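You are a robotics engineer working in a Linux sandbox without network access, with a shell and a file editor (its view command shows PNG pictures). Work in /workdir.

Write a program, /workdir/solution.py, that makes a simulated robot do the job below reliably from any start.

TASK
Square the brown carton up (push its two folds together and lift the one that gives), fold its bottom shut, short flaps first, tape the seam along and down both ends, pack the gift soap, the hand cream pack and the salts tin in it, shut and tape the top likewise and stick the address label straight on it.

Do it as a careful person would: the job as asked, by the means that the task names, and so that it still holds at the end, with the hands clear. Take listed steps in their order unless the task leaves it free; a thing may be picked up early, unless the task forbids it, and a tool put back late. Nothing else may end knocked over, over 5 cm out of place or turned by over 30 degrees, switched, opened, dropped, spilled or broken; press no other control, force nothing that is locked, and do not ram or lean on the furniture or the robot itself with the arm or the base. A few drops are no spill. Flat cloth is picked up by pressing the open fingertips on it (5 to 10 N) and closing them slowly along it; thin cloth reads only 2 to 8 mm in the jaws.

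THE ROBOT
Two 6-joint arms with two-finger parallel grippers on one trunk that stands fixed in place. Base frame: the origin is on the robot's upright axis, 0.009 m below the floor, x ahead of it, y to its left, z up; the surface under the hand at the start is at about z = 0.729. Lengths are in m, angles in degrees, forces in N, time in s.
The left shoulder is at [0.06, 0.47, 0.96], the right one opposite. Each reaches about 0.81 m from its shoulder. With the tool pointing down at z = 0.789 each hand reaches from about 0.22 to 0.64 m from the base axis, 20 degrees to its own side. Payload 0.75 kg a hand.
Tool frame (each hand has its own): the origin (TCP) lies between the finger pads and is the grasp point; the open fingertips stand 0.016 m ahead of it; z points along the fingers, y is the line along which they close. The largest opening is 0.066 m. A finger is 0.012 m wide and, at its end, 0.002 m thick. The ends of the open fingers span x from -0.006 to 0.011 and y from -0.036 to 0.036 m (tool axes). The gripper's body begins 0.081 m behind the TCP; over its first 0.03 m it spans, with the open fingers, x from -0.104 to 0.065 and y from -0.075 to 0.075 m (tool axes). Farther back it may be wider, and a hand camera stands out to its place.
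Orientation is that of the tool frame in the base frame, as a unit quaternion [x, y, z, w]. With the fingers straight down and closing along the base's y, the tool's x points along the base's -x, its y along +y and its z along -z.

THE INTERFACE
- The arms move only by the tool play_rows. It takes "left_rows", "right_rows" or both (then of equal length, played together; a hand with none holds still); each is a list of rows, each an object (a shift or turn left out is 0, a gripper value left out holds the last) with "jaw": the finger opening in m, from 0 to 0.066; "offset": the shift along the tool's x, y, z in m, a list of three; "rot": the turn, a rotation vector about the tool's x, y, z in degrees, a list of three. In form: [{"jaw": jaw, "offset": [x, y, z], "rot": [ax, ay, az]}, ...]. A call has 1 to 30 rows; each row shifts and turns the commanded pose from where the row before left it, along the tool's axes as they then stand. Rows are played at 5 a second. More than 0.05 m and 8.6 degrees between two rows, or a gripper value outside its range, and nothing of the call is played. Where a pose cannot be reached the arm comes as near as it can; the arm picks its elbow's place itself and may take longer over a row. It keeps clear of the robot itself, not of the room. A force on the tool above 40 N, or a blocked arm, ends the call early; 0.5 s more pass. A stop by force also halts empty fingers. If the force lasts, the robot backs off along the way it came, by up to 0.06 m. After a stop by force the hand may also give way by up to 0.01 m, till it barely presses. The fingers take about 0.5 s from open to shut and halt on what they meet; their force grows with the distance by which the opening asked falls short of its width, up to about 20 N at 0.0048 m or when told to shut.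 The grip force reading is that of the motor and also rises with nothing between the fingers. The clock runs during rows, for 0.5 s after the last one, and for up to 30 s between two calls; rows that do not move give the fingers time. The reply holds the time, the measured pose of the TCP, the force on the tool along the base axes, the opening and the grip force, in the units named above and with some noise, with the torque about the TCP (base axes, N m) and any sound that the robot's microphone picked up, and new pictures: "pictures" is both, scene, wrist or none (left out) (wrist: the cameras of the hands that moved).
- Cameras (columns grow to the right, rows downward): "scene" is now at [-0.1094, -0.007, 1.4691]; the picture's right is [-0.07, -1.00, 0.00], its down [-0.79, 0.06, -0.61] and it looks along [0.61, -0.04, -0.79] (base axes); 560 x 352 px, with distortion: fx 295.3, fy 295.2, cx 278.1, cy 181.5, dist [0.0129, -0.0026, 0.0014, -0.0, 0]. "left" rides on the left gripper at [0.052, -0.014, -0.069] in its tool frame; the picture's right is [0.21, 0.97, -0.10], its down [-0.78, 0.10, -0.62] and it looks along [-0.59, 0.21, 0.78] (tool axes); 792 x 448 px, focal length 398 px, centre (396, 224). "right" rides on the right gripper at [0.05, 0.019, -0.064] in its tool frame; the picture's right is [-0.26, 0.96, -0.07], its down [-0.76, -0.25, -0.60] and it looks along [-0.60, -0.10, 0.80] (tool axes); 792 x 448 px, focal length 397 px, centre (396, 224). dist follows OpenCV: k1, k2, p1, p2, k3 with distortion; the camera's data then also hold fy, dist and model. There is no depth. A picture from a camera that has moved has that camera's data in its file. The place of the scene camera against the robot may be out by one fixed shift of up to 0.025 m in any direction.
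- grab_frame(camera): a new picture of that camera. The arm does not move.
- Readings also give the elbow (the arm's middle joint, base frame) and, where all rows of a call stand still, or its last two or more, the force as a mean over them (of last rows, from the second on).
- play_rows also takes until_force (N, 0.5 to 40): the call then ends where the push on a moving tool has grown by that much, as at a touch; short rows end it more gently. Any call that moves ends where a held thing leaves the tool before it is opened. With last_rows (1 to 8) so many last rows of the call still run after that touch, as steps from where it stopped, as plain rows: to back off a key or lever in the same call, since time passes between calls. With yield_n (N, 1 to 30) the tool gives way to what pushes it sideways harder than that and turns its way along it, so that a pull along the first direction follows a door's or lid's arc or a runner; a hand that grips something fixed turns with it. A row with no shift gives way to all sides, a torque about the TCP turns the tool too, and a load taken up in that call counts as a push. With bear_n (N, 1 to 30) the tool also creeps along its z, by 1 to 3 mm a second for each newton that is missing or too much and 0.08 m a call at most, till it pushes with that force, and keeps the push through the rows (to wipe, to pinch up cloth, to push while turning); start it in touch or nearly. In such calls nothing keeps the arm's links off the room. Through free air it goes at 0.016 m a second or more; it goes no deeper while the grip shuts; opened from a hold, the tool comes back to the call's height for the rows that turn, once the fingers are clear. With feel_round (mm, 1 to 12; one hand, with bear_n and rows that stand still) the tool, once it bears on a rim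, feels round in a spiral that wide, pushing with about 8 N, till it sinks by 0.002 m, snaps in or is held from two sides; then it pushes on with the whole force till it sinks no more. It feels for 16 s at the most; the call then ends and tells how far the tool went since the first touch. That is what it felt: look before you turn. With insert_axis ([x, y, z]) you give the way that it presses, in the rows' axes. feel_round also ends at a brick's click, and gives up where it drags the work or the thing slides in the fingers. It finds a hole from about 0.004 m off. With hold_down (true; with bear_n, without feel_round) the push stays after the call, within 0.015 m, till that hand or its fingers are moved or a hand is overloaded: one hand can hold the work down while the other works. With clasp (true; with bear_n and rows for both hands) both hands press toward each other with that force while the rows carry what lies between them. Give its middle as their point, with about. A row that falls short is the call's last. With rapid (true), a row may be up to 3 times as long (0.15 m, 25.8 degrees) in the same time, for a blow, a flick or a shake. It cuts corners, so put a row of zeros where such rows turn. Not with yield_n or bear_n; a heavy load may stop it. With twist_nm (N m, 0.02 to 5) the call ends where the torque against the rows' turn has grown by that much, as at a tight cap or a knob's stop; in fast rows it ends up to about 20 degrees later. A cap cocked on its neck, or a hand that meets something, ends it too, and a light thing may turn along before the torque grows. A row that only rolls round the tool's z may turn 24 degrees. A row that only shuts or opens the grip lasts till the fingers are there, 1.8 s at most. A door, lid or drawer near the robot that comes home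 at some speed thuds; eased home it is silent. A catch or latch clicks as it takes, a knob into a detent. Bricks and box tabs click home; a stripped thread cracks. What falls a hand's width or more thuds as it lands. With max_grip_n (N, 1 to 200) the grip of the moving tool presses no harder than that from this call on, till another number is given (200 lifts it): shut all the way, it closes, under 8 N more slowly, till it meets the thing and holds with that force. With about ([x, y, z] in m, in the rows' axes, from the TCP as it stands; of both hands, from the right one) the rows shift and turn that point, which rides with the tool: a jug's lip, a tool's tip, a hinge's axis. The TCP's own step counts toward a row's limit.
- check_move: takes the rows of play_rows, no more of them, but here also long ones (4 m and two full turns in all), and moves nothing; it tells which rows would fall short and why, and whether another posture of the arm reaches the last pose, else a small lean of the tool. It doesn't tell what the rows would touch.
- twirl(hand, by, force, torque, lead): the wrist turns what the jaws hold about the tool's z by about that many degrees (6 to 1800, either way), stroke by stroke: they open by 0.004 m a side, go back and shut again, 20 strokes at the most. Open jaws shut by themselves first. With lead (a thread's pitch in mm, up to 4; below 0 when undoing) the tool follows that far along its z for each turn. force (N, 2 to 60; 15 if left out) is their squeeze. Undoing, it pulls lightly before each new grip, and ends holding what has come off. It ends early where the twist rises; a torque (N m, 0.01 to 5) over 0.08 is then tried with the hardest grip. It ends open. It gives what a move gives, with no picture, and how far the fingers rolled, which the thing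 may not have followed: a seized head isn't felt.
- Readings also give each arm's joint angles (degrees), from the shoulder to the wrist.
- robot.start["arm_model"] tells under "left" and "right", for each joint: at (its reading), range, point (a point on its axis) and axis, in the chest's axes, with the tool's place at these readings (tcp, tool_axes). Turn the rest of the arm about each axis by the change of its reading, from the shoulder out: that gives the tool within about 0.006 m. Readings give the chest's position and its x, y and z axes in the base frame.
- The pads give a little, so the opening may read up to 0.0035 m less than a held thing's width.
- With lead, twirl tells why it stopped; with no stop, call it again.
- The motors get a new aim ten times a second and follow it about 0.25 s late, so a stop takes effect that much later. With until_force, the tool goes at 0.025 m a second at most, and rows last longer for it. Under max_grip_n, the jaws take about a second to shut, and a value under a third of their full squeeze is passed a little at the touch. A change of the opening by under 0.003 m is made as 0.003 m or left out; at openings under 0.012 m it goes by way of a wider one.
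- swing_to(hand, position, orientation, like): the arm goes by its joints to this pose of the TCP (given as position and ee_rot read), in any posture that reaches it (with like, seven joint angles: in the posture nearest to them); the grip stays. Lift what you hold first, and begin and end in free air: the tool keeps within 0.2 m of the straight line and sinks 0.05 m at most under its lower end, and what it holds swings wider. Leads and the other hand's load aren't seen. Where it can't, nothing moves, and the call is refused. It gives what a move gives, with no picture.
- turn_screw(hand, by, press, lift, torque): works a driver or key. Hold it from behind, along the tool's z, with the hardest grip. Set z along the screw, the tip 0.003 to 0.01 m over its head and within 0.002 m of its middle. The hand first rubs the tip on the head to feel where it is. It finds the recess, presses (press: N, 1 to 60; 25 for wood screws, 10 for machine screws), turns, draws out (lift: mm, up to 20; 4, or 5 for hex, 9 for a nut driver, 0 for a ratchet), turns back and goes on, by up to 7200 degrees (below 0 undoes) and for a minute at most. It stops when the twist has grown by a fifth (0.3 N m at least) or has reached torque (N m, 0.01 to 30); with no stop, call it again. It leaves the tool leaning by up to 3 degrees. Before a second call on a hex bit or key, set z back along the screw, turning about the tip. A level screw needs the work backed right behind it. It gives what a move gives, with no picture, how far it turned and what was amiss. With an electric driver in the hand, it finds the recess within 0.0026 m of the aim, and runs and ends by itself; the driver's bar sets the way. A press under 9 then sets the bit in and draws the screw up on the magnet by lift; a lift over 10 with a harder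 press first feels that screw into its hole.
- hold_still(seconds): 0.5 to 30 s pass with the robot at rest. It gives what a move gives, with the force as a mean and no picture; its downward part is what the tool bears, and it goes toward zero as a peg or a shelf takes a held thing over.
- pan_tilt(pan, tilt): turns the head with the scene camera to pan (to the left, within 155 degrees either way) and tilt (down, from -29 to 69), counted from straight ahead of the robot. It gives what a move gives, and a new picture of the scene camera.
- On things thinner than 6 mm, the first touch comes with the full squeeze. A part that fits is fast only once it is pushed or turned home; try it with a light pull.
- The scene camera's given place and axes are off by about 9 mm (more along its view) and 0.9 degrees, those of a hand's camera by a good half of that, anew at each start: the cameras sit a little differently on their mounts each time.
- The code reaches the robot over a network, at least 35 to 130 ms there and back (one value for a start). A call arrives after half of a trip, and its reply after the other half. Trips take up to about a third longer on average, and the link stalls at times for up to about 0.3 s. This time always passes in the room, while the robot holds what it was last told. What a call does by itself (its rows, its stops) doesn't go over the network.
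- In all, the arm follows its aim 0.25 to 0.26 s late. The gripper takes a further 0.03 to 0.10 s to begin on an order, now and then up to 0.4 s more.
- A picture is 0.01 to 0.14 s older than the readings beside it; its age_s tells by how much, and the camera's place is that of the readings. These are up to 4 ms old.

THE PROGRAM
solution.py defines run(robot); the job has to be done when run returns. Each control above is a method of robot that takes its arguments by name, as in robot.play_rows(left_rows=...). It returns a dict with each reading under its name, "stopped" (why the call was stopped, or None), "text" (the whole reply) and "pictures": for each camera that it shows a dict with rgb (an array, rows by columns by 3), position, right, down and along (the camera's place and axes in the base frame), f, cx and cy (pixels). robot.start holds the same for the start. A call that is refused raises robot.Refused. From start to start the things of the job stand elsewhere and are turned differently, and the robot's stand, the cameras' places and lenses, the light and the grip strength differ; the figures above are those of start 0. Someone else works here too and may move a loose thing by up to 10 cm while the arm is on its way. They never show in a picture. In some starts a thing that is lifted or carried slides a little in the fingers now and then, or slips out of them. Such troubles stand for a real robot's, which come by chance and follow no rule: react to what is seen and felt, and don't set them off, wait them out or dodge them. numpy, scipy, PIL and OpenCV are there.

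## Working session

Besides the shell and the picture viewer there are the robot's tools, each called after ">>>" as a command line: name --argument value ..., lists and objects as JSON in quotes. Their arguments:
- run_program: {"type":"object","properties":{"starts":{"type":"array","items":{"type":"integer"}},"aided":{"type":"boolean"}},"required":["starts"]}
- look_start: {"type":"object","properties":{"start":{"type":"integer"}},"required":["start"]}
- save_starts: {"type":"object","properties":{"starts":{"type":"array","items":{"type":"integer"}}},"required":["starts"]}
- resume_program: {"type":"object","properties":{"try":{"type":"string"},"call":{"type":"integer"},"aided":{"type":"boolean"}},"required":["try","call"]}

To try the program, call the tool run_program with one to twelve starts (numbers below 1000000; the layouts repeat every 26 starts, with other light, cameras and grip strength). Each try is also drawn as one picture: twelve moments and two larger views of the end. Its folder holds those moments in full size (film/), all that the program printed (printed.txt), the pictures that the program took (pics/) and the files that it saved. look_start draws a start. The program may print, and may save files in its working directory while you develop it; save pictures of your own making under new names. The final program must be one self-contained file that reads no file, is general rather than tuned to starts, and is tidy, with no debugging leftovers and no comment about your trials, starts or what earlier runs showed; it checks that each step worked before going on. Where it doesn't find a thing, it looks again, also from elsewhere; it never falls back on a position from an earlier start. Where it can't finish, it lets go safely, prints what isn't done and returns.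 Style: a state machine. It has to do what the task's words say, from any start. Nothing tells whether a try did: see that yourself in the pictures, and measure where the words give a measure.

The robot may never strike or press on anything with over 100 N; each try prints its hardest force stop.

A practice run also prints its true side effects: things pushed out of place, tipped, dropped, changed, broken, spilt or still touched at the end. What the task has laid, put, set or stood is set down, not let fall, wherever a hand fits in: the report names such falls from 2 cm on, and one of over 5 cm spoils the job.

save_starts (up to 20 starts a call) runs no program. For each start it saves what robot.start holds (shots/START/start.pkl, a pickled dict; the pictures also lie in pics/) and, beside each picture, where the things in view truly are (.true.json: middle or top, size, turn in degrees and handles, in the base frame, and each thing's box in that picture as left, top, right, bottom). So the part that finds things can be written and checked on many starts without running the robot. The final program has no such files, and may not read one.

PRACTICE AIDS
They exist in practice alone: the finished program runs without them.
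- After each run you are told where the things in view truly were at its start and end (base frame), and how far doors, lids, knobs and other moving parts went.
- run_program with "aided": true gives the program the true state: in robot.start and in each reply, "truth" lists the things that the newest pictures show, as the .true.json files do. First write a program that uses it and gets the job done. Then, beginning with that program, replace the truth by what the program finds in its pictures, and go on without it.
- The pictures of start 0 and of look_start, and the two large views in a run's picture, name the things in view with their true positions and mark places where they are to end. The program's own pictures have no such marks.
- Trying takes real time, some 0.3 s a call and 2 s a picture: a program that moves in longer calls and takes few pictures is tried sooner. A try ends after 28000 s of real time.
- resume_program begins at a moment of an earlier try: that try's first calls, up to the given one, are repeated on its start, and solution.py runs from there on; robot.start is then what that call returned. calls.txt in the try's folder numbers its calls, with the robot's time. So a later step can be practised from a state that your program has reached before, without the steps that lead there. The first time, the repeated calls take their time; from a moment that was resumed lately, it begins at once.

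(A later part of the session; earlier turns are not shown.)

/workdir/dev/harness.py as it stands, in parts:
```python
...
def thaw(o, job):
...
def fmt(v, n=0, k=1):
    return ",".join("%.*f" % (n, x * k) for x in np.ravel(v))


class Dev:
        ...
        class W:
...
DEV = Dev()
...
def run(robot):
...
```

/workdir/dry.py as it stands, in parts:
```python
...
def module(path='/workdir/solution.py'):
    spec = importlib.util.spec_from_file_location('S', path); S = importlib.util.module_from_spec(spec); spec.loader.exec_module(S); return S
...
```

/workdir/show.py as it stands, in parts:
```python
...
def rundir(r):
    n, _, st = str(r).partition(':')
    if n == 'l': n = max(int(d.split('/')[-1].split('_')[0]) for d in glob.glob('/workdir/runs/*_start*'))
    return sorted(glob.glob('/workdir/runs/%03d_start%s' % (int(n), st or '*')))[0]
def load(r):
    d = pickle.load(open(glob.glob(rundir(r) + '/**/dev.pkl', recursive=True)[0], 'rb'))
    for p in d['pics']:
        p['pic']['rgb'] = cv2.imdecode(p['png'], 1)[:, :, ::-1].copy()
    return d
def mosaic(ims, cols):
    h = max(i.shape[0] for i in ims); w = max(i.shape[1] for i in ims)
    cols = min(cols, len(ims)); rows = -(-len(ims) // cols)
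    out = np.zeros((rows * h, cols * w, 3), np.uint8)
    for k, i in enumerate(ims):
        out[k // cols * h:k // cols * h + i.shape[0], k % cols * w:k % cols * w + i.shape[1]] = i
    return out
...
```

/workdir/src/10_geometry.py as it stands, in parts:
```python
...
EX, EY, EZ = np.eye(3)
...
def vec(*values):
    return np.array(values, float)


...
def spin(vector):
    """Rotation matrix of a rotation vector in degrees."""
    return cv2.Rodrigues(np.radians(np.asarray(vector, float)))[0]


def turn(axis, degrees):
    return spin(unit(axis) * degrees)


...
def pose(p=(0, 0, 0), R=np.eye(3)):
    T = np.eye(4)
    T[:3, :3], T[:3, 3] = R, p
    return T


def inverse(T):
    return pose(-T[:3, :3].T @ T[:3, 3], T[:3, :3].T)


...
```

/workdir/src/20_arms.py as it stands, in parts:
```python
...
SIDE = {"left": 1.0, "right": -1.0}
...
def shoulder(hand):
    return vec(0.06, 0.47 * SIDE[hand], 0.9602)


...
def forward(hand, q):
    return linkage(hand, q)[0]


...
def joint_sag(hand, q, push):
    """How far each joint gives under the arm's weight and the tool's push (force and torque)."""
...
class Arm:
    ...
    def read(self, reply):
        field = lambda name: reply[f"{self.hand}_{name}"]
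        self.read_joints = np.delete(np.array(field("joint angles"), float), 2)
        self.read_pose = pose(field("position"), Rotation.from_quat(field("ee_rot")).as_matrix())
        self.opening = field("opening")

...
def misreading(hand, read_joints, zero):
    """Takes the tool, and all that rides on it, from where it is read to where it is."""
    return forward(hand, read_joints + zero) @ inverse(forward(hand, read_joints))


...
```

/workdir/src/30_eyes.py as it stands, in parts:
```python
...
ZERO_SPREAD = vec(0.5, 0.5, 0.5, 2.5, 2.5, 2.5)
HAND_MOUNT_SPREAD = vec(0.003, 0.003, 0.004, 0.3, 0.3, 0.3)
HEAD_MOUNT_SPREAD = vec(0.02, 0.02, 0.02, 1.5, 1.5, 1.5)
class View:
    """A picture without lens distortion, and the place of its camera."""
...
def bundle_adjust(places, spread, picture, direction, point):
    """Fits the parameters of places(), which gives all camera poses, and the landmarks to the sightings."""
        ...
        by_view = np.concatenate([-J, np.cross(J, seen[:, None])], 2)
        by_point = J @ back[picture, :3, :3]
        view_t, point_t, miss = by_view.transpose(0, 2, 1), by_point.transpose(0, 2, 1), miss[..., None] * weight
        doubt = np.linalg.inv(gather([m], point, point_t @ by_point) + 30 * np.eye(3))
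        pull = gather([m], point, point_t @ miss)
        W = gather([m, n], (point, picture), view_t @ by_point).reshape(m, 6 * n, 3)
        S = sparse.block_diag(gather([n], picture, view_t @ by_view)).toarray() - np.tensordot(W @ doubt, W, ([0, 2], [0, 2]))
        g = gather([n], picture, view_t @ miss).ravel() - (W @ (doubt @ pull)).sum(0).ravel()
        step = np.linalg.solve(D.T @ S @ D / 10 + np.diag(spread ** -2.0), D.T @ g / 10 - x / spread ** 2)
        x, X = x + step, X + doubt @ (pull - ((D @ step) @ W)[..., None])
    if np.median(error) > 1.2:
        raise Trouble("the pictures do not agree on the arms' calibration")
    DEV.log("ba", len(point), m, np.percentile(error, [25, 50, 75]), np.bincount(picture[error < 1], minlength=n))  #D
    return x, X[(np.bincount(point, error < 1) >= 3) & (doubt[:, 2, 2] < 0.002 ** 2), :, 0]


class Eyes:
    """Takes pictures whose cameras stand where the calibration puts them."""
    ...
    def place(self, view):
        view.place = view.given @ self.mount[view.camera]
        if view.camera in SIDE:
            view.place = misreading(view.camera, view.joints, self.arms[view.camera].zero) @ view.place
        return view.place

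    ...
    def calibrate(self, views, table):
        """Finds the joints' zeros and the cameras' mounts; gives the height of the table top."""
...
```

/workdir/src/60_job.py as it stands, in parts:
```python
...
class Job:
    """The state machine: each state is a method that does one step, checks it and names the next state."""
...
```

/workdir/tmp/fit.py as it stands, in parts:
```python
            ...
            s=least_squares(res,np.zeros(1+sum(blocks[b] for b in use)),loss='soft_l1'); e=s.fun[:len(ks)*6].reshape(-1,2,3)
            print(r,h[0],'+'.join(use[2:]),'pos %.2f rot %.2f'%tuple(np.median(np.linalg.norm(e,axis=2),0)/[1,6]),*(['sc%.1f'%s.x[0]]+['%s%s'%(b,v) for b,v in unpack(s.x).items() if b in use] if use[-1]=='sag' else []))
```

>>> run_program --starts '[19,5,12,22]' --aided true

```text
start 19: the program ran to its end; ended at 176 s after 82 calls; force stops 0; side effects: none; picture: runs/047_start19/film.png
truly, at the start (base frame, m): brown carton middle [0.35, 0.069, 0.729], turned -87.0 degrees; gift soap middle [0.319, 0.418, 0.749], turned 69.0 degrees; brown carton inside top [0.306, 0.066, 0.806], turned -87.0 degrees; hand cream pack middle [0.413, 0.371, 0.75], turned 53.0 degrees; salts tin middle [0.483, 0.356, 0.754], turned -176.0 degrees; address label middle [0.461, -0.417, 0.811], turned -81.0 degrees; brown carton back wall middle [0.359, -0.081, 0.738], turned to 178.0 degrees (shut 90.0, open 0.0); order tray middle [0.399, 0.384, 0.733], turned -110.0 degrees; brown carton left wall middle [0.348, 0.104, 0.736], turned to 2.0 degrees (shut 90.0, open 0.0); brown carton back bottom flap middle [0.27, -0.086, 0.738], turned to 0.0 degrees (shut 90.0, open 0.0); brown carton back top flap middle [0.448,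 -0.075, 0.738], turned to 0.0 degrees (shut 90.0, open 0.0); brown carton front bottom flap middle [0.261, 0.064, 0.729], turned to 0.0 degrees (shut 90.0, open 0.0); brown carton front top flap middle [0.439, 0.074, 0.729], turned to 0.0 degrees (shut 90.0, open 0.0); brown carton left bottom flap middle [0.263, 0.099, 0.736], turned to 0.0 degrees (shut 90.0, open 0.0); brown carton left top flap middle [0.433, 0.109, 0.736], turned to 0.0 degrees (shut 90.0, open 0.0); red tape gun middle [0.431, -0.274, 0.764], turned 9.0 degrees
truly, at the end (base frame, m): gift soap middle [0.319, 0.418, 0.749], turned 69.0 degrees; brown carton inside top [0.306, 0.066, 0.806], turned -87.0 degrees; hand cream pack middle [0.413, 0.371, 0.75], turned 53.0 degrees; address label middle [0.461, -0.417, 0.811], turned -81.0 degrees; brown carton left wall middle [0.348, 0.104, 0.736], turned to 2.0 degrees (shut 90.0, open 0.0); red tape gun middle [0.431, -0.274, 0.764], turned 9.0 degrees; brown carton back wall middle [0.359, -0.081, 0.738], turned to 178.0 degrees (shut 90.0, open 0.0); brown carton left top flap middle [0.433, 0.109, 0.736], turned to 0.0 degrees (shut 90.0, open 0.0); brown carton left bottom flap middle [0.263, 0.099, 0.736], turned to 0.0 degrees (shut 90.0, open 0.0); brown carton back bottom flap middle [0.27, -0.086, 0.738], turned to 0.0 degrees (shut 90.0, open 0.0); brown carton back top flap middle [0.448, -0.075, 0.738], turned to 0.0 degrees (shut 90.0, open 0.0); brown carton front top flap middle [0.439, 0.074, 0.729], turned to 0.0 degrees (shut 90.0, open 0.0); brown carton front bottom flap middle [0.261, 0.064, 0.729], turned to 0.0 degrees (shut 90.0, open 0.0); tape board middle [0.445, -0.348, 0.731], turned -81.0 degrees; order tray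 middle [0.399, 0.384, 0.733], turned -110.0 degrees; label feeder middle [0.487, -0.412, 0.773], turned -81.0 degrees
truly, parts that move: brown carton back wall turns from 90 (shut) to 0 (open) degrees: 178 at the start, 178 to 178 on the way, 178 at the end; brown carton left wall turns from 90 (shut) to 0 (open) degrees: 2 at the start, 2 to 2 on the way, 2 at the end; brown carton back bottom flap turns from 90 (shut) to 0 (open) degrees: 0 at the start, 0 to 0 on the way, 0 at the end; brown carton back top flap turns from 90 (shut) to 0 (open) degrees: 0 at the start, 0 to 0 on the way, 0 at the end; brown carton front bottom flap turns from 90 (shut) to 0 (open) degrees: 0 at the start, 0 to 0 on the way, 0 at the end; brown carton front top flap turns from 90 (shut) to 0 (open) degrees: 0 at the start, 0 to 0 on the way, 0 at the end; brown carton left bottom flap turns from 90 (shut) to 0 (open) degrees: 0 at the start, 0 to 0 on the way, 0 at the end; brown carton left top flap turns from 90 (shut) to 0 (open) degrees: 0 at the start, 0 to 0 on the way, 0 at the end

start 5: the program ran to its end; ended at 176 s after 81 calls; force stops 0; side effects: none; picture: runs/047_start5/film.png
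truly, at the start (base frame, m): brown carton middle [0.402, 0.048, 0.716], turned -101.0 degrees; gift soap middle [0.486, 0.334, 0.734], turned -88.0 degrees; brown carton inside top [0.358, 0.056, 0.793], turned -101.0 degrees; hand cream pack middle [0.37, 0.352, 0.736], turned -81.0 degrees; salts tin middle [0.312, 0.325, 0.741], turned -119.0 degrees; address label middle [0.43, -0.434, 0.798], turned -96.0 degrees; brown carton back bottom flap middle [0.287, -0.083, 0.725], turned to 0.0 degrees (shut 90.0, open 0.0); order tray middle [0.392, 0.347, 0.72], turned 92.0 degrees; brown carton back wall middle [0.375, -0.099, 0.725], turned to 178.0 degrees (shut 90.0, open 0.0); brown carton front bottom flap middle [0.315, 0.065, 0.716], turned to 0.0 degrees (shut 90.0, open 0.0); brown carton left bottom flap middle [0.325, 0.098, 0.723], turned to 0.0 degrees (shut 90.0, open 0.0); brown carton left wall middle [0.408, 0.083, 0.723], turned to 2.0 degrees (shut 90.0, open 0.0); brown carton back top flap middle [0.462, -0.115, 0.725], turned to 0.0 degrees (shut 90.0, open 0.0); brown carton front top flap middle [0.489, 0.032, 0.716], turned to 0.0 degrees (shut 90.0, open 0.0); brown carton left top flap middle [0.492, 0.067, 0.723], turned to 0.0 degrees (shut 90.0, open 0.0); carton leaflet middle [0.674, 0.369, 0.847], turned -88.0 degrees
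truly, at the end (base frame, m): gift soap middle [0.486, 0.334, 0.734], turned -88.0 degrees; brown carton inside top [0.358, 0.056, 0.793], turned -101.0 degrees; hand cream pack middle [0.37, 0.352, 0.736], turned -81.0 degrees; salts tin middle [0.312, 0.325, 0.741], turned -119.0 degrees; address label middle [0.43, -0.434, 0.798], turned -96.0 degrees; brown carton back wall middle [0.375, -0.099, 0.725], turned to 178.0 degrees (shut 90.0, open 0.0); brown carton left bottom flap middle [0.325, 0.098, 0.723], turned to 0.0 degrees (shut 90.0, open 0.0); red tape gun middle [0.439, -0.289, 0.751], turned -6.0 degrees; brown carton back bottom flap middle [0.287, -0.083, 0.725], turned to 0.0 degrees (shut 90.0, open 0.0); brown carton left wall middle [0.408, 0.083, 0.723], turned to 2.0 degrees (shut 90.0, open 0.0); brown carton back top flap middle [0.462, -0.115, 0.725], turned to 0.0 degrees (shut 90.0, open 0.0); brown carton front bottom flap middle [0.315, 0.065, 0.716], turned to 0.0 degrees (shut 90.0, open 0.0); order tray middle [0.392, 0.347, 0.72], turned 92.0 degrees; tape board middle [0.432, -0.364, 0.718], turned -96.0 degrees; brown carton left top flap middle [0.492, 0.067, 0.723], turned to 0.0 degrees (shut 90.0, open 0.0); brown carton front top flap middle [0.489, 0.032, 0.716], turned to 0.0 degrees (shut 90.0, open 0.0)
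truly, parts that move: brown carton back bottom flap turns from 90 (shut) to 0 (open) degrees: 0 at the start, 0 to 0 on the way, 0 at the end; brown carton back wall turns from 90 (shut) to 0 (open) degrees: 178 at the start, 178 to 178 on the way, 178 at the end; brown carton front bottom flap turns from 90 (shut) to 0 (open) degrees: 0 at the start, 0 to 0 on the way, 0 at the end; brown carton left bottom flap turns from 90 (shut) to 0 (open) degrees: 0 at the start, 0 to 0 on the way, 0 at the end; brown carton left wall turns from 90 (shut) to 0 (open) degrees: 2 at the start, 2 to 2 on the way, 2 at the end; brown carton back top flap turns from 90 (shut) to 0 (open) degrees: 0 at the start, 0 to 0 on the way, 0 at the end; brown carton front top flap turns from 90 (shut) to 0 (open) degrees: 0 at the start, 0 to 0 on the way, 0 at the end; brown carton left top flap turns from 90 (shut) to 0 (open) degrees: 0 at the start, 0 to 0 on the way, 0 at the end

start 12: the program ran to its end; ended at 168 s after 82 calls; force stops 0; side effects: none; picture: runs/047_start12/film.png
truly, at the start (base frame, m): brown carton middle [0.427, 0.041, 0.716], turned -84.0 degrees; gift soap middle [0.398, 0.246, 0.736], turned 99.0 degrees; brown carton inside top [0.383, 0.036, 0.793], turned -84.0 degrees; hand cream pack middle [0.479, 0.251, 0.735], turned 94.0 degrees; salts tin middle [0.549, 0.286, 0.741], turned 65.0 degrees; address label middle [0.462, -0.481, 0.798], turned -95.0 degrees; brown carton back bottom flap middle [0.356, -0.118, 0.725], turned to 0.0 degrees (shut 90.0, open 0.0); order tray middle [0.479, 0.268, 0.72], turned -85.0 degrees; brown carton left wall middle [0.423, 0.076, 0.723], turned to 2.0 degrees (shut 90.0, open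 0.0); brown carton back wall middle [0.444, -0.108, 0.725], turned to 178.0 degrees (shut 90.0, open 0.0); brown carton left bottom flap middle [0.339, 0.066, 0.723], turned to 0.0 degrees (shut 90.0, open 0.0); brown carton left top flap middle [0.508, 0.086, 0.723], turned to 0.0 degrees (shut 90.0, open 0.0); brown carton front bottom flap middle [0.339, 0.031, 0.716], turned to 0.0 degrees (shut 90.0, open 0.0); brown carton front top flap middle [0.516, 0.051, 0.716], turned to 0.0 degrees (shut 90.0, open 0.0); brown carton back top flap middle [0.533, -0.098, 0.725], turned to 0.0 degrees (shut 90.0, open 0.0); red tape gun middle [0.467, -0.335, 0.751], turned -5.0 degrees
truly, at the end (base frame, m): gift soap middle [0.398, 0.246, 0.736], turned 99.0 degrees; brown carton inside top [0.383, 0.036, 0.793], turned -84.0 degrees; hand cream pack middle [0.479, 0.251, 0.735], turned 94.0 degrees; address label middle [0.462, -0.481, 0.798], turned -95.0 degrees; brown carton back bottom flap middle [0.356, -0.118, 0.725], turned to 0.0 degrees (shut 90.0, open 0.0); brown carton back wall middle [0.444, -0.108, 0.725], turned to 178.0 degrees (shut 90.0, open 0.0); brown carton left bottom flap middle [0.339, 0.066, 0.723], turned to 0.0 degrees (shut 90.0, open 0.0); brown carton left wall middle [0.423, 0.076, 0.723], turned to 2.0 degrees (shut 90.0, open 0.0); order tray middle [0.479, 0.268, 0.72], turned -85.0 degrees; red tape gun middle [0.467, -0.335, 0.751], turned -5.0 degrees; brown carton front bottom flap middle [0.339, 0.031, 0.716], turned to 0.0 degrees (shut 90.0, open 0.0); brown carton left top flap middle [0.508, 0.086, 0.723], turned to 0.0 degrees (shut 90.0, open 0.0); brown carton back top flap middle [0.533, -0.098, 0.725], turned to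 0.0 degrees (shut 90.0, open 0.0); brown carton front top flap middle [0.516, 0.051, 0.716], turned to 0.0 degrees (shut 90.0, open 0.0); tape board middle [0.462, -0.41, 0.718], turned -95.0 degrees; label feeder middle [0.488, -0.483, 0.76], turned -95.0 degrees
truly, parts that move: brown carton back bottom flap turns from 90 (shut) to 0 (open) degrees: 0 at the start, 0 to 0 on the way, 0 at the end; brown carton left wall turns from 90 (shut) to 0 (open) degrees: 2 at the start, 2 to 2 on the way, 2 at the end; brown carton back wall turns from 90 (shut) to 0 (open) degrees: 178 at the start, 178 to 178 on the way, 178 at the end; brown carton left bottom flap turns from 90 (shut) to 0 (open) degrees: 0 at the start, 0 to 0 on the way, 0 at the end; brown carton left top flap turns from 90 (shut) to 0 (open) degrees: 0 at the start, 0 to 0 on the way, 0 at the end; brown carton front bottom flap turns from 90 (shut) to 0 (open) degrees: 0 at the start, 0 to 0 on the way, 0 at the end; brown carton front top flap turns from 90 (shut) to 0 (open) degrees: 0 at the start, 0 to 0 on the way, 0 at the end; brown carton back top flap turns from 90 (shut) to 0 (open) degrees: 0 at the start, 0 to 0 on the way, 0 at the end

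start 22: the program ran to its end; ended at 171 s after 81 calls; force stops 0; side effects: none; picture: runs/047_start22/film.png
truly, at the start (base frame, m): brown carton middle [0.456, 0.044, 0.714], turned -83.0 degrees; gift soap middle [0.354, 0.282, 0.734], turned -12.0 degrees; brown carton inside top [0.412, 0.039, 0.791], turned -83.0 degrees; hand cream pack middle [0.42, 0.352, 0.734], turned 159.0 degrees; salts tin middle [0.426, 0.411, 0.741], turned -12.0 degrees; address label middle [0.484, -0.452, 0.796], turned -85.0 degrees; brown carton back bottom flap middle [0.387, -0.116, 0.723], turned to 0.0 degrees (shut 90.0, open 0.0); brown carton front bottom flap middle [0.368, 0.033, 0.714], turned to 0.0 degrees (shut 90.0, open 0.0); brown carton left bottom flap middle [0.367, 0.068, 0.721], turned to 0.0 degrees (shut 90.0, open 0.0); carton leaflet middle [0.68, 0.347, 0.845], turned -87.0 degrees; order tray middle [0.41, 0.34, 0.718], turned -27.0 degrees; brown carton back wall middle [0.476, -0.104, 0.723], turned to 178.0 degrees (shut 90.0, open 0.0); brown carton left wall middle [0.452, 0.079, 0.721], turned to 2.0 degrees (shut 90.0, open 0.0); brown carton back top flap middle [0.564, -0.093, 0.723], turned to 0.0 degrees (shut 90.0, open 0.0); brown carton front top flap middle [0.544, 0.056, 0.714], turned to 0.0 degrees (shut 90.0, open 0.0); red tape gun middle [0.465, -0.308, 0.749], turned 5.0 degrees
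truly, at the end (base frame, m): gift soap middle [0.354, 0.282, 0.734], turned -12.0 degrees; brown carton inside top [0.412, 0.039, 0.791], turned -83.0 degrees; hand cream pack middle [0.42, 0.352, 0.734], turned 159.0 degrees; salts tin middle [0.426, 0.411, 0.741], turned -12.0 degrees; address label middle [0.484, -0.452, 0.796], turned -85.0 degrees; brown carton back bottom flap middle [0.387, -0.116, 0.723], turned to 0.0 degrees (shut 90.0, open 0.0); brown carton left bottom flap middle [0.367, 0.068, 0.721], turned to 0.0 degrees (shut 90.0, open 0.0); red tape gun middle [0.465, -0.308, 0.749], turned 5.0 degrees; brown carton back wall middle [0.476, -0.104, 0.723], turned to 178.0 degrees (shut 90.0, open 0.0); order tray middle [0.41, 0.34, 0.718], turned -27.0 degrees; brown carton left wall middle [0.452, 0.079, 0.721], turned to 2.0 degrees (shut 90.0, open 0.0); brown carton front bottom flap middle [0.368, 0.033, 0.714], turned to 0.0 degrees (shut 90.0, open 0.0); brown carton left top flap middle [0.536, 0.09, 0.721], turned to 0.0 degrees (shut 90.0, open 0.0); tape board middle [0.473, -0.383, 0.716], turned -85.0 degrees; brown carton back top flap middle [0.564, -0.093, 0.723], turned to 0.0 degrees (shut 90.0, open 0.0); brown carton front top flap middle [0.544, 0.056, 0.714], turned to 0.0 degrees (shut 90.0, open 0.0)
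truly, parts that move: brown carton back bottom flap turns from 90 (shut) to 0 (open) degrees: 0 at the start, 0 to 0 on the way, 0 at the end; brown carton front bottom flap turns from 90 (shut) to 0 (open) degrees: 0 at the start, 0 to 0 on the way, 0 at the end; brown carton left bottom flap turns from 90 (shut) to 0 (open) degrees: 0 at the start, 0 to 0 on the way, 0 at the end; brown carton back wall turns from 90 (shut) to 0 (open) degrees: 178 at the start, 178 to 178 on the way, 178 at the end; brown carton left wall turns from 90 (shut) to 0 (open) degrees: 2 at the start, 2 to 2 on the way, 2 at the end; brown carton back top flap turns from 90 (shut) to 0 (open) degrees: 0 at the start, 0 to 0 on the way, 0 at the end; brown carton front top flap turns from 90 (shut) to 0 (open) degrees: 0 at the start, 0 to 0 on the way, 0 at the end; brown carton left top flap turns from 90 (shut) to 0 (open) degrees: 0 at the start, 0 to 0 on the way, 0 at the end
```

```bash
cd /workdir && for s in 5 12 22; do ./lg l:$s | grep -v "settle\|==\|end"; done; ./lg l:19 | cut -c1-200
```

```text
[66] ba 5024 914 [0.2193 0.3882 0.7255] [ 24  62 188 191 356 276 199 278 250  56 210  54 114 215 245 365 198 274 314 225  78]
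[66] cal [[-0.4, -0.7, 0.3, 1.5, -0.6, -2.8], [-0.3, -0.1, -0.5, 0.1, 1.1, -1.3], [-3.2, 1.1, -3.9, -0.0, 0.2, 0.3], [4.5, -4.0, -8.3, 0.3, -0.5, -0.4], [1.9, -3.0, -3.3, 0.3, -0.1, 0.1]]
[66] table 0.7291 [0.714, 0.722]
[66] ba 8565 1424 [0.2456 0.4734 0.8757] [ 74 144 236 442 540 546 397 491 252 241 242 192 216 296 427 536 326 348 385 245 209]
[66] cal [[0.2, -0.1, 0.1, -0.8, 1.1, -2.4], [-0.8, -0.3, 0.1, 2.2, 1.8, 0.5], [-2.5, -5.0, 0.8, 0.3, -0.1, 0.1], [3.0, -1.3, -6.3, -0.4, -0.0, -0.1], [2.7, -1.2, -12.4, 0.3, 0.2, -0.5]]
[66] table 0.7154 [0.714, 0.722]
[66] ba 6842 1166 [0.2197 0.3963 0.7731] [ 11 186 252 341 402 430 324 405 224 169 228 188 220 253 281 411 243 248 301 264 183]
[66] cal [[0.5, -0.3, -0.2, -1.5, -0.5, 1.3], [-0.4, -0.3, -0.6, 1.0, 0.7, 3.2], [-1.7, -1.9, 9.2, -0.3, -0.4, -0.2], [1.4, -0.0, 1.6, 0.2, -0.1, -0.0], [3.8, -14.5, -4.4, 1.6, 0.4, 0.3]]
[66] table 0.7300 [0.712, 0.72]
[0] == calibrate t=0
[66] ba 5596 996 [0.2046 0.3634 0.6755] [ 18  49 294 308 283 333 168 259 265  63 293  40 237 195 335 362 293 349 291 146 118]
[66] cal [[0.0, -0.4, 0.3, 0.2, -1.7, 0.3], [0.8, 0.1, -0.1, -2.7, -1.1, -1.6], [-0.3, -5.5, 1.4, -0.2, 0.0, 0.0], [2.1, -0.1, -5.1, -0.1, -0.2, -0.3], [2.3, -2.9, -1.9, 0.4, 0.3, 0.1]]
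[66] table 0.7407 [0.727, 0.735]
[66] == survey t=132
[67] settle l p 396,201,849 e -3.9,1.4,-0.8 r -0,-0,0 F -8,7,2 j66.0
[67] settle r p 398,-200,851 e -2.0,-0.4,0.8 r -0,-0,0 F -9,-7,1 j66.0
[68] settle l p 400,199,851 e -0.4,-0.6,1.2 r 0,0,-0 F -10,7,-0 j66.0
[68] settle r p 400,-201,850 e 0.1,-0.7,0.2 r 0,0,0 F -11,-8,0 j66.0
[69] settle l p 401,200,850 e 1.3,-0.4,0.4 r -0,-0,0 F 2,-1,4 j66.0
[69] settle r p 400,-201,850 e 0.2,-0.6,-0.1 r 0,0,0 F -10,-8,-0 j66.0
[70] end l p 400,200,849 e 0.4,0.1,-1.2 r -0,-0,0 F 10,-7,-4 j66.0
[70] end r p 400,-201,850 e 0.2,-0.6,0.0 r 0,0,0 F -11,-8,0 j66.0
[71] settle l p 420,152,819 e 0.2,1.5,-1.4 r 0,-0,-1 F 2,-1,4 j66.0
[71] settle r p 421,-149,821 e 1.3,1.2,0.7 r 0,-0,-0 F 2,2,4 j66.0
[72] settle l p 419,150,819 e -0.5,0.3,-0.8 r -0,1,1 F -1,-0,-6 j66.0
[72] settle r p 421,-148,821 e 1.2,1.6,0.7 r 0,-0,-0 F 8,7,-3 j66.0
[73] settle l p 422,149,821 e 1.5,-1.0,0.8 r 0,-0,-0 F -2,2,-5 j66.0
[73] settle r p 417,-154,816 e -3.4,-4.1,-3.7 r -0,1,-0 F 10,7,-8 j66.0
[74] end l p 420,151,819 e -0.1,0.9,-0.9 r -0,-0,-0 F 8,-6,-8 j66.0
[74] end r p 422,-151,820 e 1.9,-1.0,-0.5 r 0,-0,-0 F 1,-1,-7 j66.0
[75] settle l p 349,203,903 e -1.0,2.5,2.5 r -0,-0,0 F 9,-7,-3 j66.0
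[75] settle r p 353,-200,901 e 2.7,-0.2,0.5 r 0,-0,-0 F 11,7,-3 j66.0
[76] settle l p 350,201,900 e -0.4,1.1,0.1 r 0,0,0 F -9,7,-1 j66.0
[76] settle r p 349,-202,900 e -1.2,-1.6,0.3 r -0,-0,-0 F 10,8,-3 j66.0
[77] settle l p 351,199,900 e 0.8,-1.2,-0.2 r -0,-0,0 F -4,4,1 j66.0
[77] settle r p 349,-199,902 e -1.5,0.7,2.4 r 0,0,0 F -9,-6,-2 j66.0
[78] end l p 349,200,900 e -1.1,-0.3,-0.3 r -0,-0,-0 F 10,-7,-3 j66.0
[78] end r p 352,-200,901 e 1.5,-0.4,0.6 r 0,-0,-0 F 0,0,4 j66.0
[79] settle l p 349,199,861 e -1.2,-1.0,0.9 r -0,-0,0 F 1,-0,4 j66.0
[79] settle r p 352,-201,862 e 1.7,-0.5,2.0 r 0,-0,-0 F 2,1,6 j66.0
[80] settle l p 349,201,859 e -1.3,1.3,-0.8 r 0,0,0 F -8,7,0 j66.0
[80] settle r p 350,-199,859 e -0.5,0.8,-0.8 r 0,-0,-0 F 2,1,6 j66.0
[81] settle l p 350,198,859 e -0.1,-1.9,-1.2 r -0,-0,0 F -4,4,2 j66.0
[81] settle r p 348,-201,859 e -1.5,-1.1,-1.4 r -0,0,0 F -8,-7,0 j66.0
[82] end l p 349,202,859 e -1.2,1.8,-0.7 r 0,1,-0 F -1,0,-8 j66.0
[82] end r p 350,-200,861 e 0.2,-0.4,0.7 r -0,0,-0 F -1,0,-9 j66.0
```

```bash
cd /workdir && cat > tmp/pts.py <<'E'
import sys; sys.path.insert(0,'/workdir')
import show,pickle,numpy as np,cv2
ims=[]
for s in sys.argv[2:]:
    d=pickle.load(open(show.rundir(sys.argv[1]+':'+s)+'/dev.pkl','rb')); P=d['keep']['points']; z0=d['pics'][-1]['truth']['tape board']['foot_top_z'][0]
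    h=np.round((P[:,2]-z0)*1000).astype(int); print(s,len(P),{int(k):int((h==k).sum()) for k in range(-8,20) if (h==k).any()})
    im=np.full((300,450,3),255,np.uint8)
    for p,k in zip(P,h):
        cv2.circle(im,(int(225-p[1]*400),int(380-p[0]*400)),2,(255,0,0) if k<3 else (0,160,0) if k<9 else (0,0,255) if k<18 else (150,150,150),-1)
    ims.append(im)
cv2.imwrite('/workdir/tmp/b.png',show.mosaic(ims,2))
E
python3 tmp/pts.py 47 19 5 12 22; ./show.py 47:22 4 5 6 7 8 9 10 11 12 13 14 15 -c 4 -s 0.4
```

```text
19 530 {-5: 1, -4: 1, -3: 2, -2: 1, -1: 2, 0: 11, 1: 22, 2: 7, 3: 1, 4: 1, 5: 2, 7: 2, 8: 5, 9: 4, 10: 3, 11: 5, 12: 15, 13: 75, 14: 254, 15: 3, 18: 2, 19: 2}
5 465 {-3: 1, 2: 4, 3: 6, 4: 7, 5: 6, 6: 3, 7: 2, 8: 2, 9: 3, 10: 4, 11: 5, 12: 4, 13: 6, 14: 32, 15: 205, 16: 28, 17: 3, 18: 2, 19: 1}
12 763 {-1: 4, 0: 22, 1: 28, 2: 39, 3: 10, 4: 8, 5: 1, 7: 3, 8: 5, 9: 11, 10: 11, 11: 19, 12: 16, 13: 57, 14: 214, 15: 29, 16: 3, 17: 2, 18: 3, 19: 3}
22 616 {2: 1, 3: 4, 4: 9, 5: 10, 6: 6, 7: 8, 8: 7, 9: 5, 10: 4, 11: 5, 12: 10, 13: 3, 14: 4, 15: 6, 16: 17, 17: 47, 18: 214, 19: 35}
```

View /workdir/tmp/a.png

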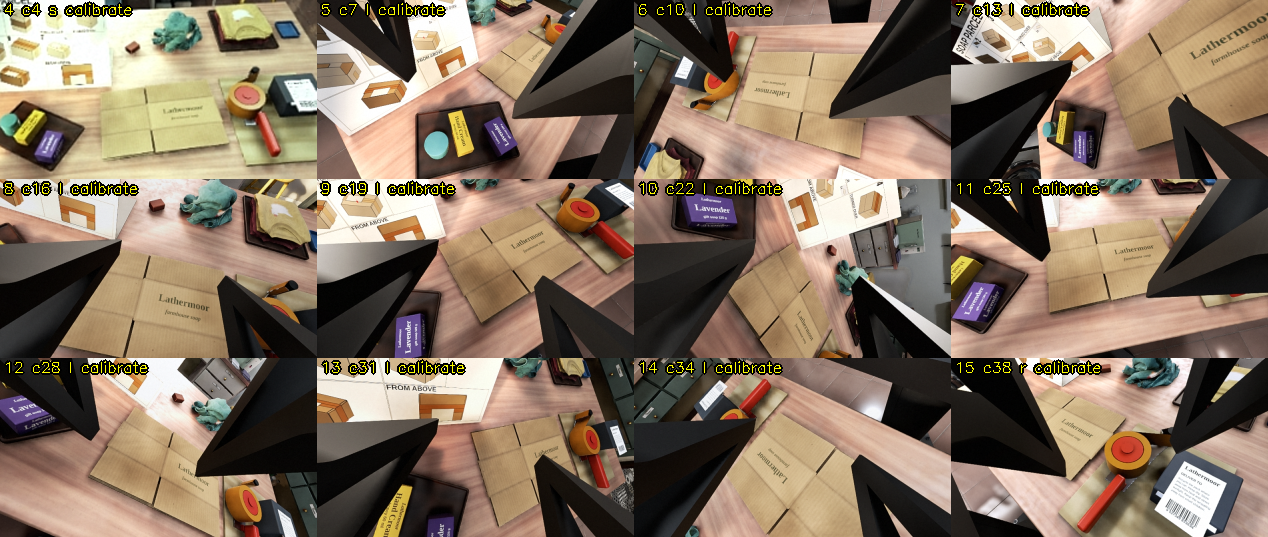

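```bash
cd /workdir && cat > off.py <<'E'
"""offline helpers: the program's module, and views of a recorded run placed by that run's calibration"""
import sys; sys.path.insert(0,'/workdir')
import show, pickle, subprocess, numpy as np, cv2, dry, os
np.set_printoptions(precision=4, suppress=True, linewidth=180)
_p='/workdir/tmp/_off%d.py'%os.getpid()
subprocess.run(['/workdir/mk.py','-o',_p]+(['aid'] if os.path.exists('/workdir/dev/aid.py') else []),check=True)
S = dry.module(_p); os.remove(_p)
def record(run): return pickle.load(open(show.rundir(run)+'/dev.pkl','rb'))
def job_of(d, call=None):
    class R: start=[p['reading'] for p in d['pics'] if 'left_position' in p['reading']][0]
    job=S.Job(R); S.DEV.job=job
    S.thaw(d['snaps'][max(c for c in d['snaps'] if call is None or c<=call)],job); return job
def view_of(job,p):
    pic=dict(p['pic'],rgb=cv2.imdecode(p['png'],1)[:,:,::-1]); c=p['cam']
    v=S.View(c,pic,np.delete(np.array(p['reading'][c+'_joint angles'],float),2) if c!='scene' else None); job.eyes.place(v); return v
E
cat > tmp/cal1.py <<'E'
import sys; sys.path.insert(0,'/workdir')
from off import *
import inspect
src=open('/workdir/src/30_eyes.py').read()
for s in (19,5,12,22):
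    d=record('47:%d'%s); job=job_of(d); views=[view_of(job,p) for p in d['pics'] if p['call']>0]; z0=d['pics'][-1]['truth']['tape board']['foot_top_z'][0]
    f='/workdir/tmp/sight_%d.pkl'%s
    for name,code in (('w10',src),('w1',src.replace('@ D / 10','@ D').replace('@ g / 10','@ g')),('w100',src.replace('@ D / 10','@ D/100').replace('@ g / 10','@ g/100'))):
        exec(code,vars(S)); orig=S.chain_landmarks
        if os.path.exists(f): S.landmarks=lambda *a:0; S.chain_landmarks=lambda x:pickle.load(open(f,'rb'))
        else:
            def ch(x): r=orig(x); pickle.dump(r,open(f,'wb')); return r
            S.chain_landmarks=ch
        S.Eyes(job.arms).calibrate(views,0.725); P=S.DEV.keep['points']; h=(P[:,2]-z0)*1e3
        print(s,name,'%.1f'%np.median(h[(h>11)&(h<21)]),S.DEV.lines[-1][8:])
E
time python3 tmp/cal1.py; cd tmp; python3 fit.py 46_19 | grep "off "
```

```text
46_19 l off pos 0.50 rot 0.08
46_19 r off pos 0.37 rot 0.07Traceback (most recent call last):
  File "/workdir/tmp/cal1.py", line 14, in <module>
    S.Eyes(job.arms).calibrate(views,0.725); P=S.DEV.keep['points']; h=(P[:,2]-z0)*1e3
    ~~~~~~~~~~~~~~~~~~~~~~~~~~^^^^^^^^^^^^^
  File "<string>", line 157, in calibrate
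  File "/workdir/tmp/_off5233.py", line 134, in forward
  File "/workdir/tmp/_off5233.py", line 122, in linkage
KeyError: 'scene'

real	0m23.299s
user	0m34.819s
sys	0m1.627s
```

```bash
cd /workdir && sed -i "s/if p\['call'\]>0\]/if p['call']>3]/" tmp/cal1.py && rm tmp/sight_*; time python3 tmp/cal1.py; cd tmp; sed -i "s/if use\[-1\]=='sag'/if use[-1]=='off'/" fit.py; python3 fit.py 46_19 46_3 46_8| grep " off "
```

```text
19 w10 13.7 [[0.0, -0.4, 0.3, 0.2, -1.7, 0.3], [0.8, 0.1, -0.1, -2.7, -1.1, -1.6], [-0.3, -5.5, 1.4, -0.1, 0.0, 0.0], [2.1, -0.0, -5.1, -0.1, -0.2, -0.3], [2.9, -2.9, -0.8, 0.3, 0.3, 0.0]]
19 w1 13.8 [[0.0, -0.4, 0.3, 0.2, -1.7, 0.3], [0.8, 0.1, -0.1, -2.7, -1.1, -1.6], [-0.3, -5.6, 1.4, -0.2, 0.0, 0.0], [2.2, -0.0, -5.2, -0.1, -0.2, -0.3], [2.7, 2.3, -8.3, 0.8, 0.5, -0.5]]
19 w100 13.3 [[0.0, -0.3, 0.2, 0.2, -1.7, 0.3], [0.8, 0.1, -0.1, -2.7, -1.1, -1.7], [-0.3, -4.3, 1.5, 0.0, 0.0, 0.0], [1.3, 0.1, -4.5, -0.1, -0.1, -0.2], [1.4, -2.5, 0.1, 0.2, 0.1, 0.1]]
5 w10 15.0 [[-0.4, -0.6, 0.3, 1.5, -0.6, -2.8], [-0.3, -0.1, -0.5, 0.1, 1.1, -1.3], [-3.3, 1.0, -3.9, -0.0, 0.2, 0.3], [4.5, -4.0, -8.2, 0.3, -0.5, -0.4], [2.4, -3.2, -5.0, 0.3, -0.1, 0.1]]
5 w1 15.1 [[-0.4, -0.7, 0.3, 1.5, -0.6, -2.8], [-0.3, -0.1, -0.5, 0.1, 1.1, -1.3], [-3.3, 1.0, -4.0, -0.0, 0.2, 0.3], [4.6, -4.0, -8.5, 0.3, -0.5, -0.5], [5.3, -3.8, -6.3, 0.3, -0.2, 0.1]]
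5 w100 14.7 [[-0.3, -0.3, 0.1, 1.5, -0.6, -2.8], [-0.2, -0.0, -0.5, 0.1, 1.1, -1.3], [-2.0, 1.2, -2.1, -0.0, 0.1, 0.1], [2.4, -3.7, -5.0, 0.3, -0.2, -0.2], [0.6, -2.6, 0.3, 0.2, 0.0, 0.1]]
12 w10 13.9 [[0.2, -0.1, 0.1, -0.8, 1.1, -2.4], [-0.8, -0.3, 0.1, 2.2, 1.8, 0.5], [-2.5, -4.9, 0.9, 0.3, -0.1, 0.1], [3.1, -1.3, -6.3, -0.4, -0.0, -0.1], [3.9, -0.1, -11.6, 0.4, 0.2, -0.6]]
12 w1 14.0 [[0.3, -0.1, 0.1, -0.8, 1.1, -2.3], [-0.8, -0.3, 0.1, 2.2, 1.8, 0.4], [-2.5, -4.9, 0.9, 0.3, -0.1, 0.1], [3.2, -1.5, -6.4, -0.4, -0.1, -0.0], [3.4, -0.2, -13.6, 0.4, 0.2, -0.6]]
12 w100 13.5 [[0.2, -0.0, 0.1, -0.8, 1.2, -2.4], [-0.7, -0.2, 0.1, 2.2, 1.8, 0.5], [-2.4, -4.8, 0.8, 0.3, -0.1, 0.1], [2.4, -0.5, -5.3, -0.2, 0.0, 0.0], [2.4, -1.7, -2.4, 0.3, 0.2, -0.2]]
22 w10 18.0 [[0.5, -0.4, -0.2, -1.5, -0.5, 1.3], [-0.4, -0.3, -0.6, 1.0, 0.7, 3.2], [-1.7, -1.9, 9.2, -0.3, -0.4, -0.2], [1.4, 0.0, 1.5, 0.2, -0.1, -0.0], [4.3, -14.3, -9.1, 1.6, 0.4, 0.5]]
22 w1 18.1 [[0.5, -0.4, -0.2, -1.5, -0.5, 1.3], [-0.4, -0.3, -0.6, 1.0, 0.7, 3.1], [-1.6, -2.0, 9.3, -0.3, -0.4, -0.2], [1.5, 0.1, 1.5, 0.2, -0.2, 0.0], [1.2, -16.0, -15.0, 1.5, 0.6, 0.5]]
22 w100 17.7 [[0.5, -0.3, -0.2, -1.5, -0.5, 1.3], [-0.3, -0.3, -0.6, 1.0, 0.7, 3.1], [-2.0, -1.2, 8.3, -0.2, -0.3, -0.2], [0.9, -0.5, 1.3, 0.1, -0.1, 0.0], [1.2, -5.2, -0.2, 0.5, 0.1, 0.0]]
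46_19 l off pos 0.50 rot 0.08 sc-0.6 cam[ 3.4 -1.5  3.5 -0.1 -0.3 -0.1] off[ 0.  -0.3  0.4  0.2 -1.7  0.1] base[-0.2  0.6  9.1  0.7  1.  -0. ]
46_19 r off pos 0.37 rot 0.07 sc-0.8 cam[ 2.3  2.6 -4.2  0.5 -0.1 -0.8] off[ 0.4 -0.6  0.2 -2.7 -1.1 -0.8] base[-0.4  2.1 -4.   0.6  1.3  0.4]
46_3 l off pos 0.44 rot 0.08 sc1.5 cam[ 5.6 -4.4 -2.7  0.2  0.5  0.3] off[-0.   0.2  0.1  0.  -0.3 -0.2] base[-2.3  1.5 -9.2 -0.7 -0.7  0. ]
46_3 r off pos 0.45 rot 0.08 sc1.5 cam[-2.2  3.2  1.7  0.1 -0.   0.2] off[-0.5 -0.2 -0.1  2.7 -0.   0.2] base[-2.6  0.2  2.6 -0.6 -0.3 -0.5]
46_8 l off pos 0.53 rot 0.09 sc0.3 cam[-2.9 -4.5 -6.1 -0.  -0.9 -0.9] off[ 0.1 -0.3 -0.2 -0.1  2.3  0.9] base[ 7.3 -2.9 -7.   0.1 -0.3 -0.1]
46_8 r off pos 0.66 rot 0.11 sc0.1 cam[ 6.7 -2.9  0.7  0.1 -0.1  0.1] off[ 0.1 -0.  -0.2 -1.3  0.7  0.1] base[-0.7 -1.9 -6.8 -0.2 -0.6  0.1]
real	1m23.863s
user	2m6.018s
sys	0m6.164s
```

```bash
cd /workdir && python3 - <<'E'
import pickle
s=pickle.load(open('shots/19/start.pkl','rb')); print(s['arm_model']['left'])
E
cat > tmp/cal2.py <<'E'
import sys; sys.path.insert(0,'/workdir')
from off import *
from types import SimpleNamespace
globals().update({k:v for k,v in vars(S).items() if k[0]!='_'})
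def fw(hand,q,e):
    s=-SIDE[hand]; W=spin([e[1],e[2],0])@turn(EZ,s*q[0])@turn(EY,q[1])@turn(EZ,s*e[0]); fore=W@turn(EY,q[2]); R=fore@turn(EZ,s*q[3])@turn(EY,q[4])@turn(EZ,s*q[5])
    return pose(shoulder(hand)+e[3:6]*1e-3+W@vec(.06,0,.3)+.3*fore[:,2]+.2*R[:,2],R)
for s in (19,5,12,22):
    d=record('47:%d'%s); job=job_of(d); views=[view_of(job,p) for p in d['pics'] if p['call']>3]; z0=d['pics'][-1]['truth']['tape board']['foot_top_z'][0]
    sight=pickle.load(open('/workdir/tmp/sight_%d.pkl'%s,'rb'))
    sags=[None]+[joint_sag(v.camera,v.joints,np.zeros(6)) for v in views[1:]]
    for name,ex,sg in (('base',[0]*6,0),('q3',[1,0,0,0,0,0],0),('sag',[0]*6,1),('tilt',[0,1,1,0,0,0],0),('shift',[0,0,0,5,5,5],0)):
        def places(x):
            x=x.reshape(-1,6); out=[views[0].given@pose(x[4,:3],spin(x[4,3:]))]
            for v,g in zip(views[1:],sags[1:]):
                k=int(v.camera=='right'); out.append(fw(v.camera,v.joints+x[k]+x[7]*g,x[5+k])@inverse(forward(v.camera,v.joints))@v.given@pose(x[2+k,:3],spin(x[2+k,3:])))
            return np.array(out)
        x,P=bundle_adjust(places,np.r_[ZERO_SPREAD,ZERO_SPREAD,HAND_MOUNT_SPREAD,HAND_MOUNT_SPREAD,HEAD_MOUNT_SPREAD,ex,ex,[sg]*6]+1e-6,*sight); h=(P[:,2]-z0)*1e3
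        print(s,name,'%.1f'%np.median(h[(h>5)&(h<24)]),S.DEV.lines[-1].split('[')[2],fmt(x[30:][np.abs(x[30:])>1e-3],2),'|',fmt(x[[1,2,7,8]],1),fmt(x[[14,20]],1,1e3))
E
time python3 tmp/cal2.py
```

```text
{'at': [27.19, -5.32, 0.01, 112.29, -0.02, 73.89, 27.02], 'range': [[-175.0, 175.0], [-104.0, 70.0], [0.0, 0.0], [2.0, 178.0], [-175.0, 175.0], [-105.0, 126.0], [-175.0, 175.0]], 'point': [[0.06, 0.47, -0.0481], [0.06, 0.47, 0.0], [0.06, 0.47, 0.0], [0.088, 0.4556, 0.3042], [0.2582, 0.3682, 0.2458], [0.3432, 0.3245, 0.2166], [0.3419, 0.3253, 0.1119]], 'axis': [[0.0, 0.0, -1.0], [0.4569, 0.8895, 0.0], [0.0, 0.0, 0.0], [0.4569, 0.8895, 0.0], [-0.8508, 0.437, 0.292], [0.457, 0.8895, 0.0004], [0.0133, -0.0073, 0.9999]], 'slides': [False, False, False, False, False, False, False], 'tcp': [0.3407, 0.326, 0.0169], 'tool_axes': [[-0.9999, 0.0022, 0.0125], [0.0023, 1.0, 0.0072], [-0.0125, 0.0073, -0.9999]]}
19 base 13.7 0.2045 0.3614 0.657 ]   | -0.4,0.3,0.1,-0.1 1.4,-5.1
19 q3 13.6 0.2045 0.3649 0.6594]  0.00,0.05 | -0.4,0.3,0.1,-0.1 1.4,-5.2
19 sag 13.0 0.1968 0.3482 0.6512]  -0.08,-0.17,0.05,0.08 | -0.2,0.3,0.3,-0.1 1.6,-5.0
19 tilt 13.3 0.1987 0.3527 0.635 ]  -0.22,-0.12,-0.06,0.22 | 0.0,0.2,-0.1,-0.1 1.1,-5.1
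19 shift 13.4 0.1967 0.3476 0.6345]  1.83,-0.62,0.61,-1.96,0.84,-0.76 | -0.3,0.3,-0.0,-0.1 1.3,-5.2
5 base 15.0 0.2119 0.3816 0.7011]   | -0.6,0.3,-0.1,-0.5 -3.9,-8.2
5 q3 15.1 0.2048 0.3827 0.6999]  -0.05,-0.06 | -0.6,0.3,-0.0,-0.5 -3.8,-8.2
5 sag 15.0 0.2087 0.3772 0.7003]  0.04,-0.15,0.03,0.16 | -0.7,0.4,-0.1,-0.4 -3.8,-8.1
5 tilt 14.7 0.1994 0.3703 0.681 ]  -0.22,-0.02,-0.25,0.13 | -0.3,0.2,-0.4,-0.4 -4.3,-8.1
5 shift 14.7 0.1979 0.3537 0.6651]  0.38,0.86,1.58,-0.28,-0.70,-1.98 | -0.5,0.3,-0.3,-0.4 -4.4,-8.1
12 base 13.8 0.2459 0.4669 0.867 ]   | -0.1,0.1,-0.3,0.1 0.9,-6.3
12 q3 13.9 0.2483 0.4648 0.8591]  -0.06,-0.02 | -0.1,0.1,-0.3,0.1 0.9,-6.3
12 sag 14.5 0.2457 0.4568 0.8392]  0.09,-0.15,0.00,-0.11 | -0.3,0.3,-0.5,0.3 0.8,-6.4
12 tilt 12.7 0.23   0.4287 0.8053]  0.22,-0.11,0.11,0.38 | -0.1,0.1,-0.5,0.2 0.9,-6.4
12 shift 14.1 0.2379 0.443  0.8049]  -2.27,1.12,-1.83,2.77,-0.91,1.25 | -0.4,0.2,-0.1,0.1 0.9,-6.5
22 base 18.0 0.2222 0.4024 0.7615]   | -0.4,-0.2,-0.3,-0.6 9.2,1.5
22 q3 17.7 0.2164 0.3971 0.752 ]  0.02,0.16 | -0.3,-0.2,-0.3,-0.5 9.2,1.4
22 sag 19.0 0.2196 0.3983 0.7514]  0.07,-0.19,-0.13,-0.20 | -0.5,-0.1,-0.5,-0.5 8.8,1.2
22 tilt 15.6 0.1848 0.3343 0.6203]  -0.06,-0.15,0.11,0.63 | 0.2,-0.4,-0.5,-0.5 9.0,1.6
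22 shift 17.5 0.2234 0.4041 0.764 ]  -2.43,0.14,-0.54,2.13,0.08,-0.47 | -0.4,-0.2,-0.3,-0.6 9.2,1.5
real	0m36.063s
user	0m56.488s
sys	0m0.267s
```

```bash
cd /workdir && cat > tmp/cal3.py <<'E'
exec(open('/workdir/tmp/cal2.py').read().split('for s in')[0])
for s in (19,5,12,22):
    d=record('47:%d'%s); job=job_of(d); pics=[p for p in d['pics'] if p['call']>3]; views=[view_of(job,p) for p in pics]; z0=d['pics'][-1]['truth']['tape board']['foot_top_z'][0]
    sight=pickle.load(open('/workdir/tmp/sight_%d.pkl'%s,'rb'))
    sags=[joint_sag(v.camera,v.joints,np.zeros(6)) for v in views[1:]]
    drag=[np.sign(d['snaps'][p['call']][2]['arms'][1][p['cam']][2]['drag']) for p in pics[1:]]
    for name,F in (('sag2',sags),('gain',[(v.joints-vec(45,20,90,0,65,0))/57 for v in views[1:]]),('dir',drag),('gsign',np.tanh(np.array(sags)*10))):
        def places(x):
            x=x.reshape(-1,6); out=[views[0].given@pose(x[4,:3],spin(x[4,3:]))]
            for v,g in zip(views[1:],F):
                k=int(v.camera=='right'); out.append(misreading(v.camera,v.joints,x[k]+x[5+k]*g)@v.given@pose(x[2+k,:3],spin(x[2+k,3:])))
            return np.array(out)
        x,P=bundle_adjust(places,np.r_[ZERO_SPREAD,ZERO_SPREAD,HAND_MOUNT_SPREAD,HAND_MOUNT_SPREAD,HEAD_MOUNT_SPREAD,[1]*12]+1e-6,*sight); h=(P[:,2]-z0)*1e3
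        print(s,name,'%.1f'%np.median(h[(h>5)&(h<24)]),S.DEV.lines[-1].split('[')[2],fmt(x[30:36],2),fmt(x[36:],2))
E
time python3 tmp/cal3.py
```

```text
19 sag2 13.0 0.1955 0.3467 0.6309]  -0.00,-0.11,-0.34,-0.16,-0.04,-0.00 -0.00,-0.07,0.08,0.23,0.13,-0.00
19 gain 12.5 0.1945 0.3391 0.6223]  -0.01,0.02,0.06,0.03,-0.00,-0.02 0.03,-0.04,0.00,-0.08,-0.06,0.01
19 dir 13.5 0.1974 0.3523 0.6405]  -0.01,-0.01,0.00,0.00,0.00,-0.01 -0.01,-0.02,-0.02,-0.02,-0.02,-0.02
19 gsign 13.6 0.203  0.3495 0.6396]  0.00,-0.28,0.22,-0.04,-0.01,0.00 0.00,-0.00,-0.05,0.05,0.01,0.00
5 sag2 15.1 0.1982 0.3727 0.6831]  -0.00,0.09,0.03,-0.08,-0.03,-0.00 -0.00,-0.01,-0.33,0.12,0.30,-0.00
5 gain 15.0 0.1953 0.3537 0.6781]  -0.09,-0.04,-0.08,0.03,-0.02,-0.01 0.09,-0.01,-0.04,-0.04,-0.07,-0.00
5 dir 14.9 0.1928 0.3667 0.6987]  -0.01,-0.04,-0.04,0.01,0.01,-0.01 0.01,-0.03,-0.03,0.02,-0.03,-0.03
5 gsign 14.9 0.2079 0.3806 0.6954]  0.00,-0.49,0.24,-0.02,-0.00,0.00 0.00,-0.09,-0.39,0.03,0.03,0.00
12 sag2 14.5 0.2277 0.4296 0.8033]  -0.00,0.01,-0.33,-0.14,-0.06,-0.00 -0.00,0.15,0.29,0.26,-0.13,-0.00
12 gain 14.1 0.2263 0.4208 0.7906]  -0.01,0.03,0.02,0.01,-0.02,0.00 0.05,0.10,-0.04,-0.08,-0.01,-0.01
12 dir 14.9 0.2329 0.4272 0.796 ]  0.00,0.01,0.01,0.03,0.01,-0.00 -0.01,-0.05,-0.05,-0.01,0.03,-0.05
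12 gsign 13.8 0.2378 0.4477 0.8425]  -0.00,-0.08,0.07,-0.03,-0.02,-0.00 -0.00,-0.27,0.15,0.07,-0.02,-0.00
22 sag2 18.9 0.2141 0.3915 0.7343]  0.00,0.09,-0.40,-0.29,-0.42,0.00 0.00,0.02,0.11,0.07,0.03,0.00
22 gain 18.0 0.2103 0.3739 0.7043]  0.04,0.24,0.16,0.06,0.03,-0.01 0.14,0.04,-0.03,-0.04,-0.02,-0.02
22 dir 17.5 0.2141 0.3964 0.7405]  -0.00,0.03,0.03,0.00,-0.01,-0.03 0.00,0.01,0.00,-0.03,-0.01,0.01
22 gsign 18.4 0.22   0.3947 0.7296]  0.00,-0.25,-0.25,-0.09,-0.07,0.00 0.00,-0.34,-0.39,0.04,0.01,0.00
real	0m23.666s
user	0m40.186s
sys	0m0.246s
```

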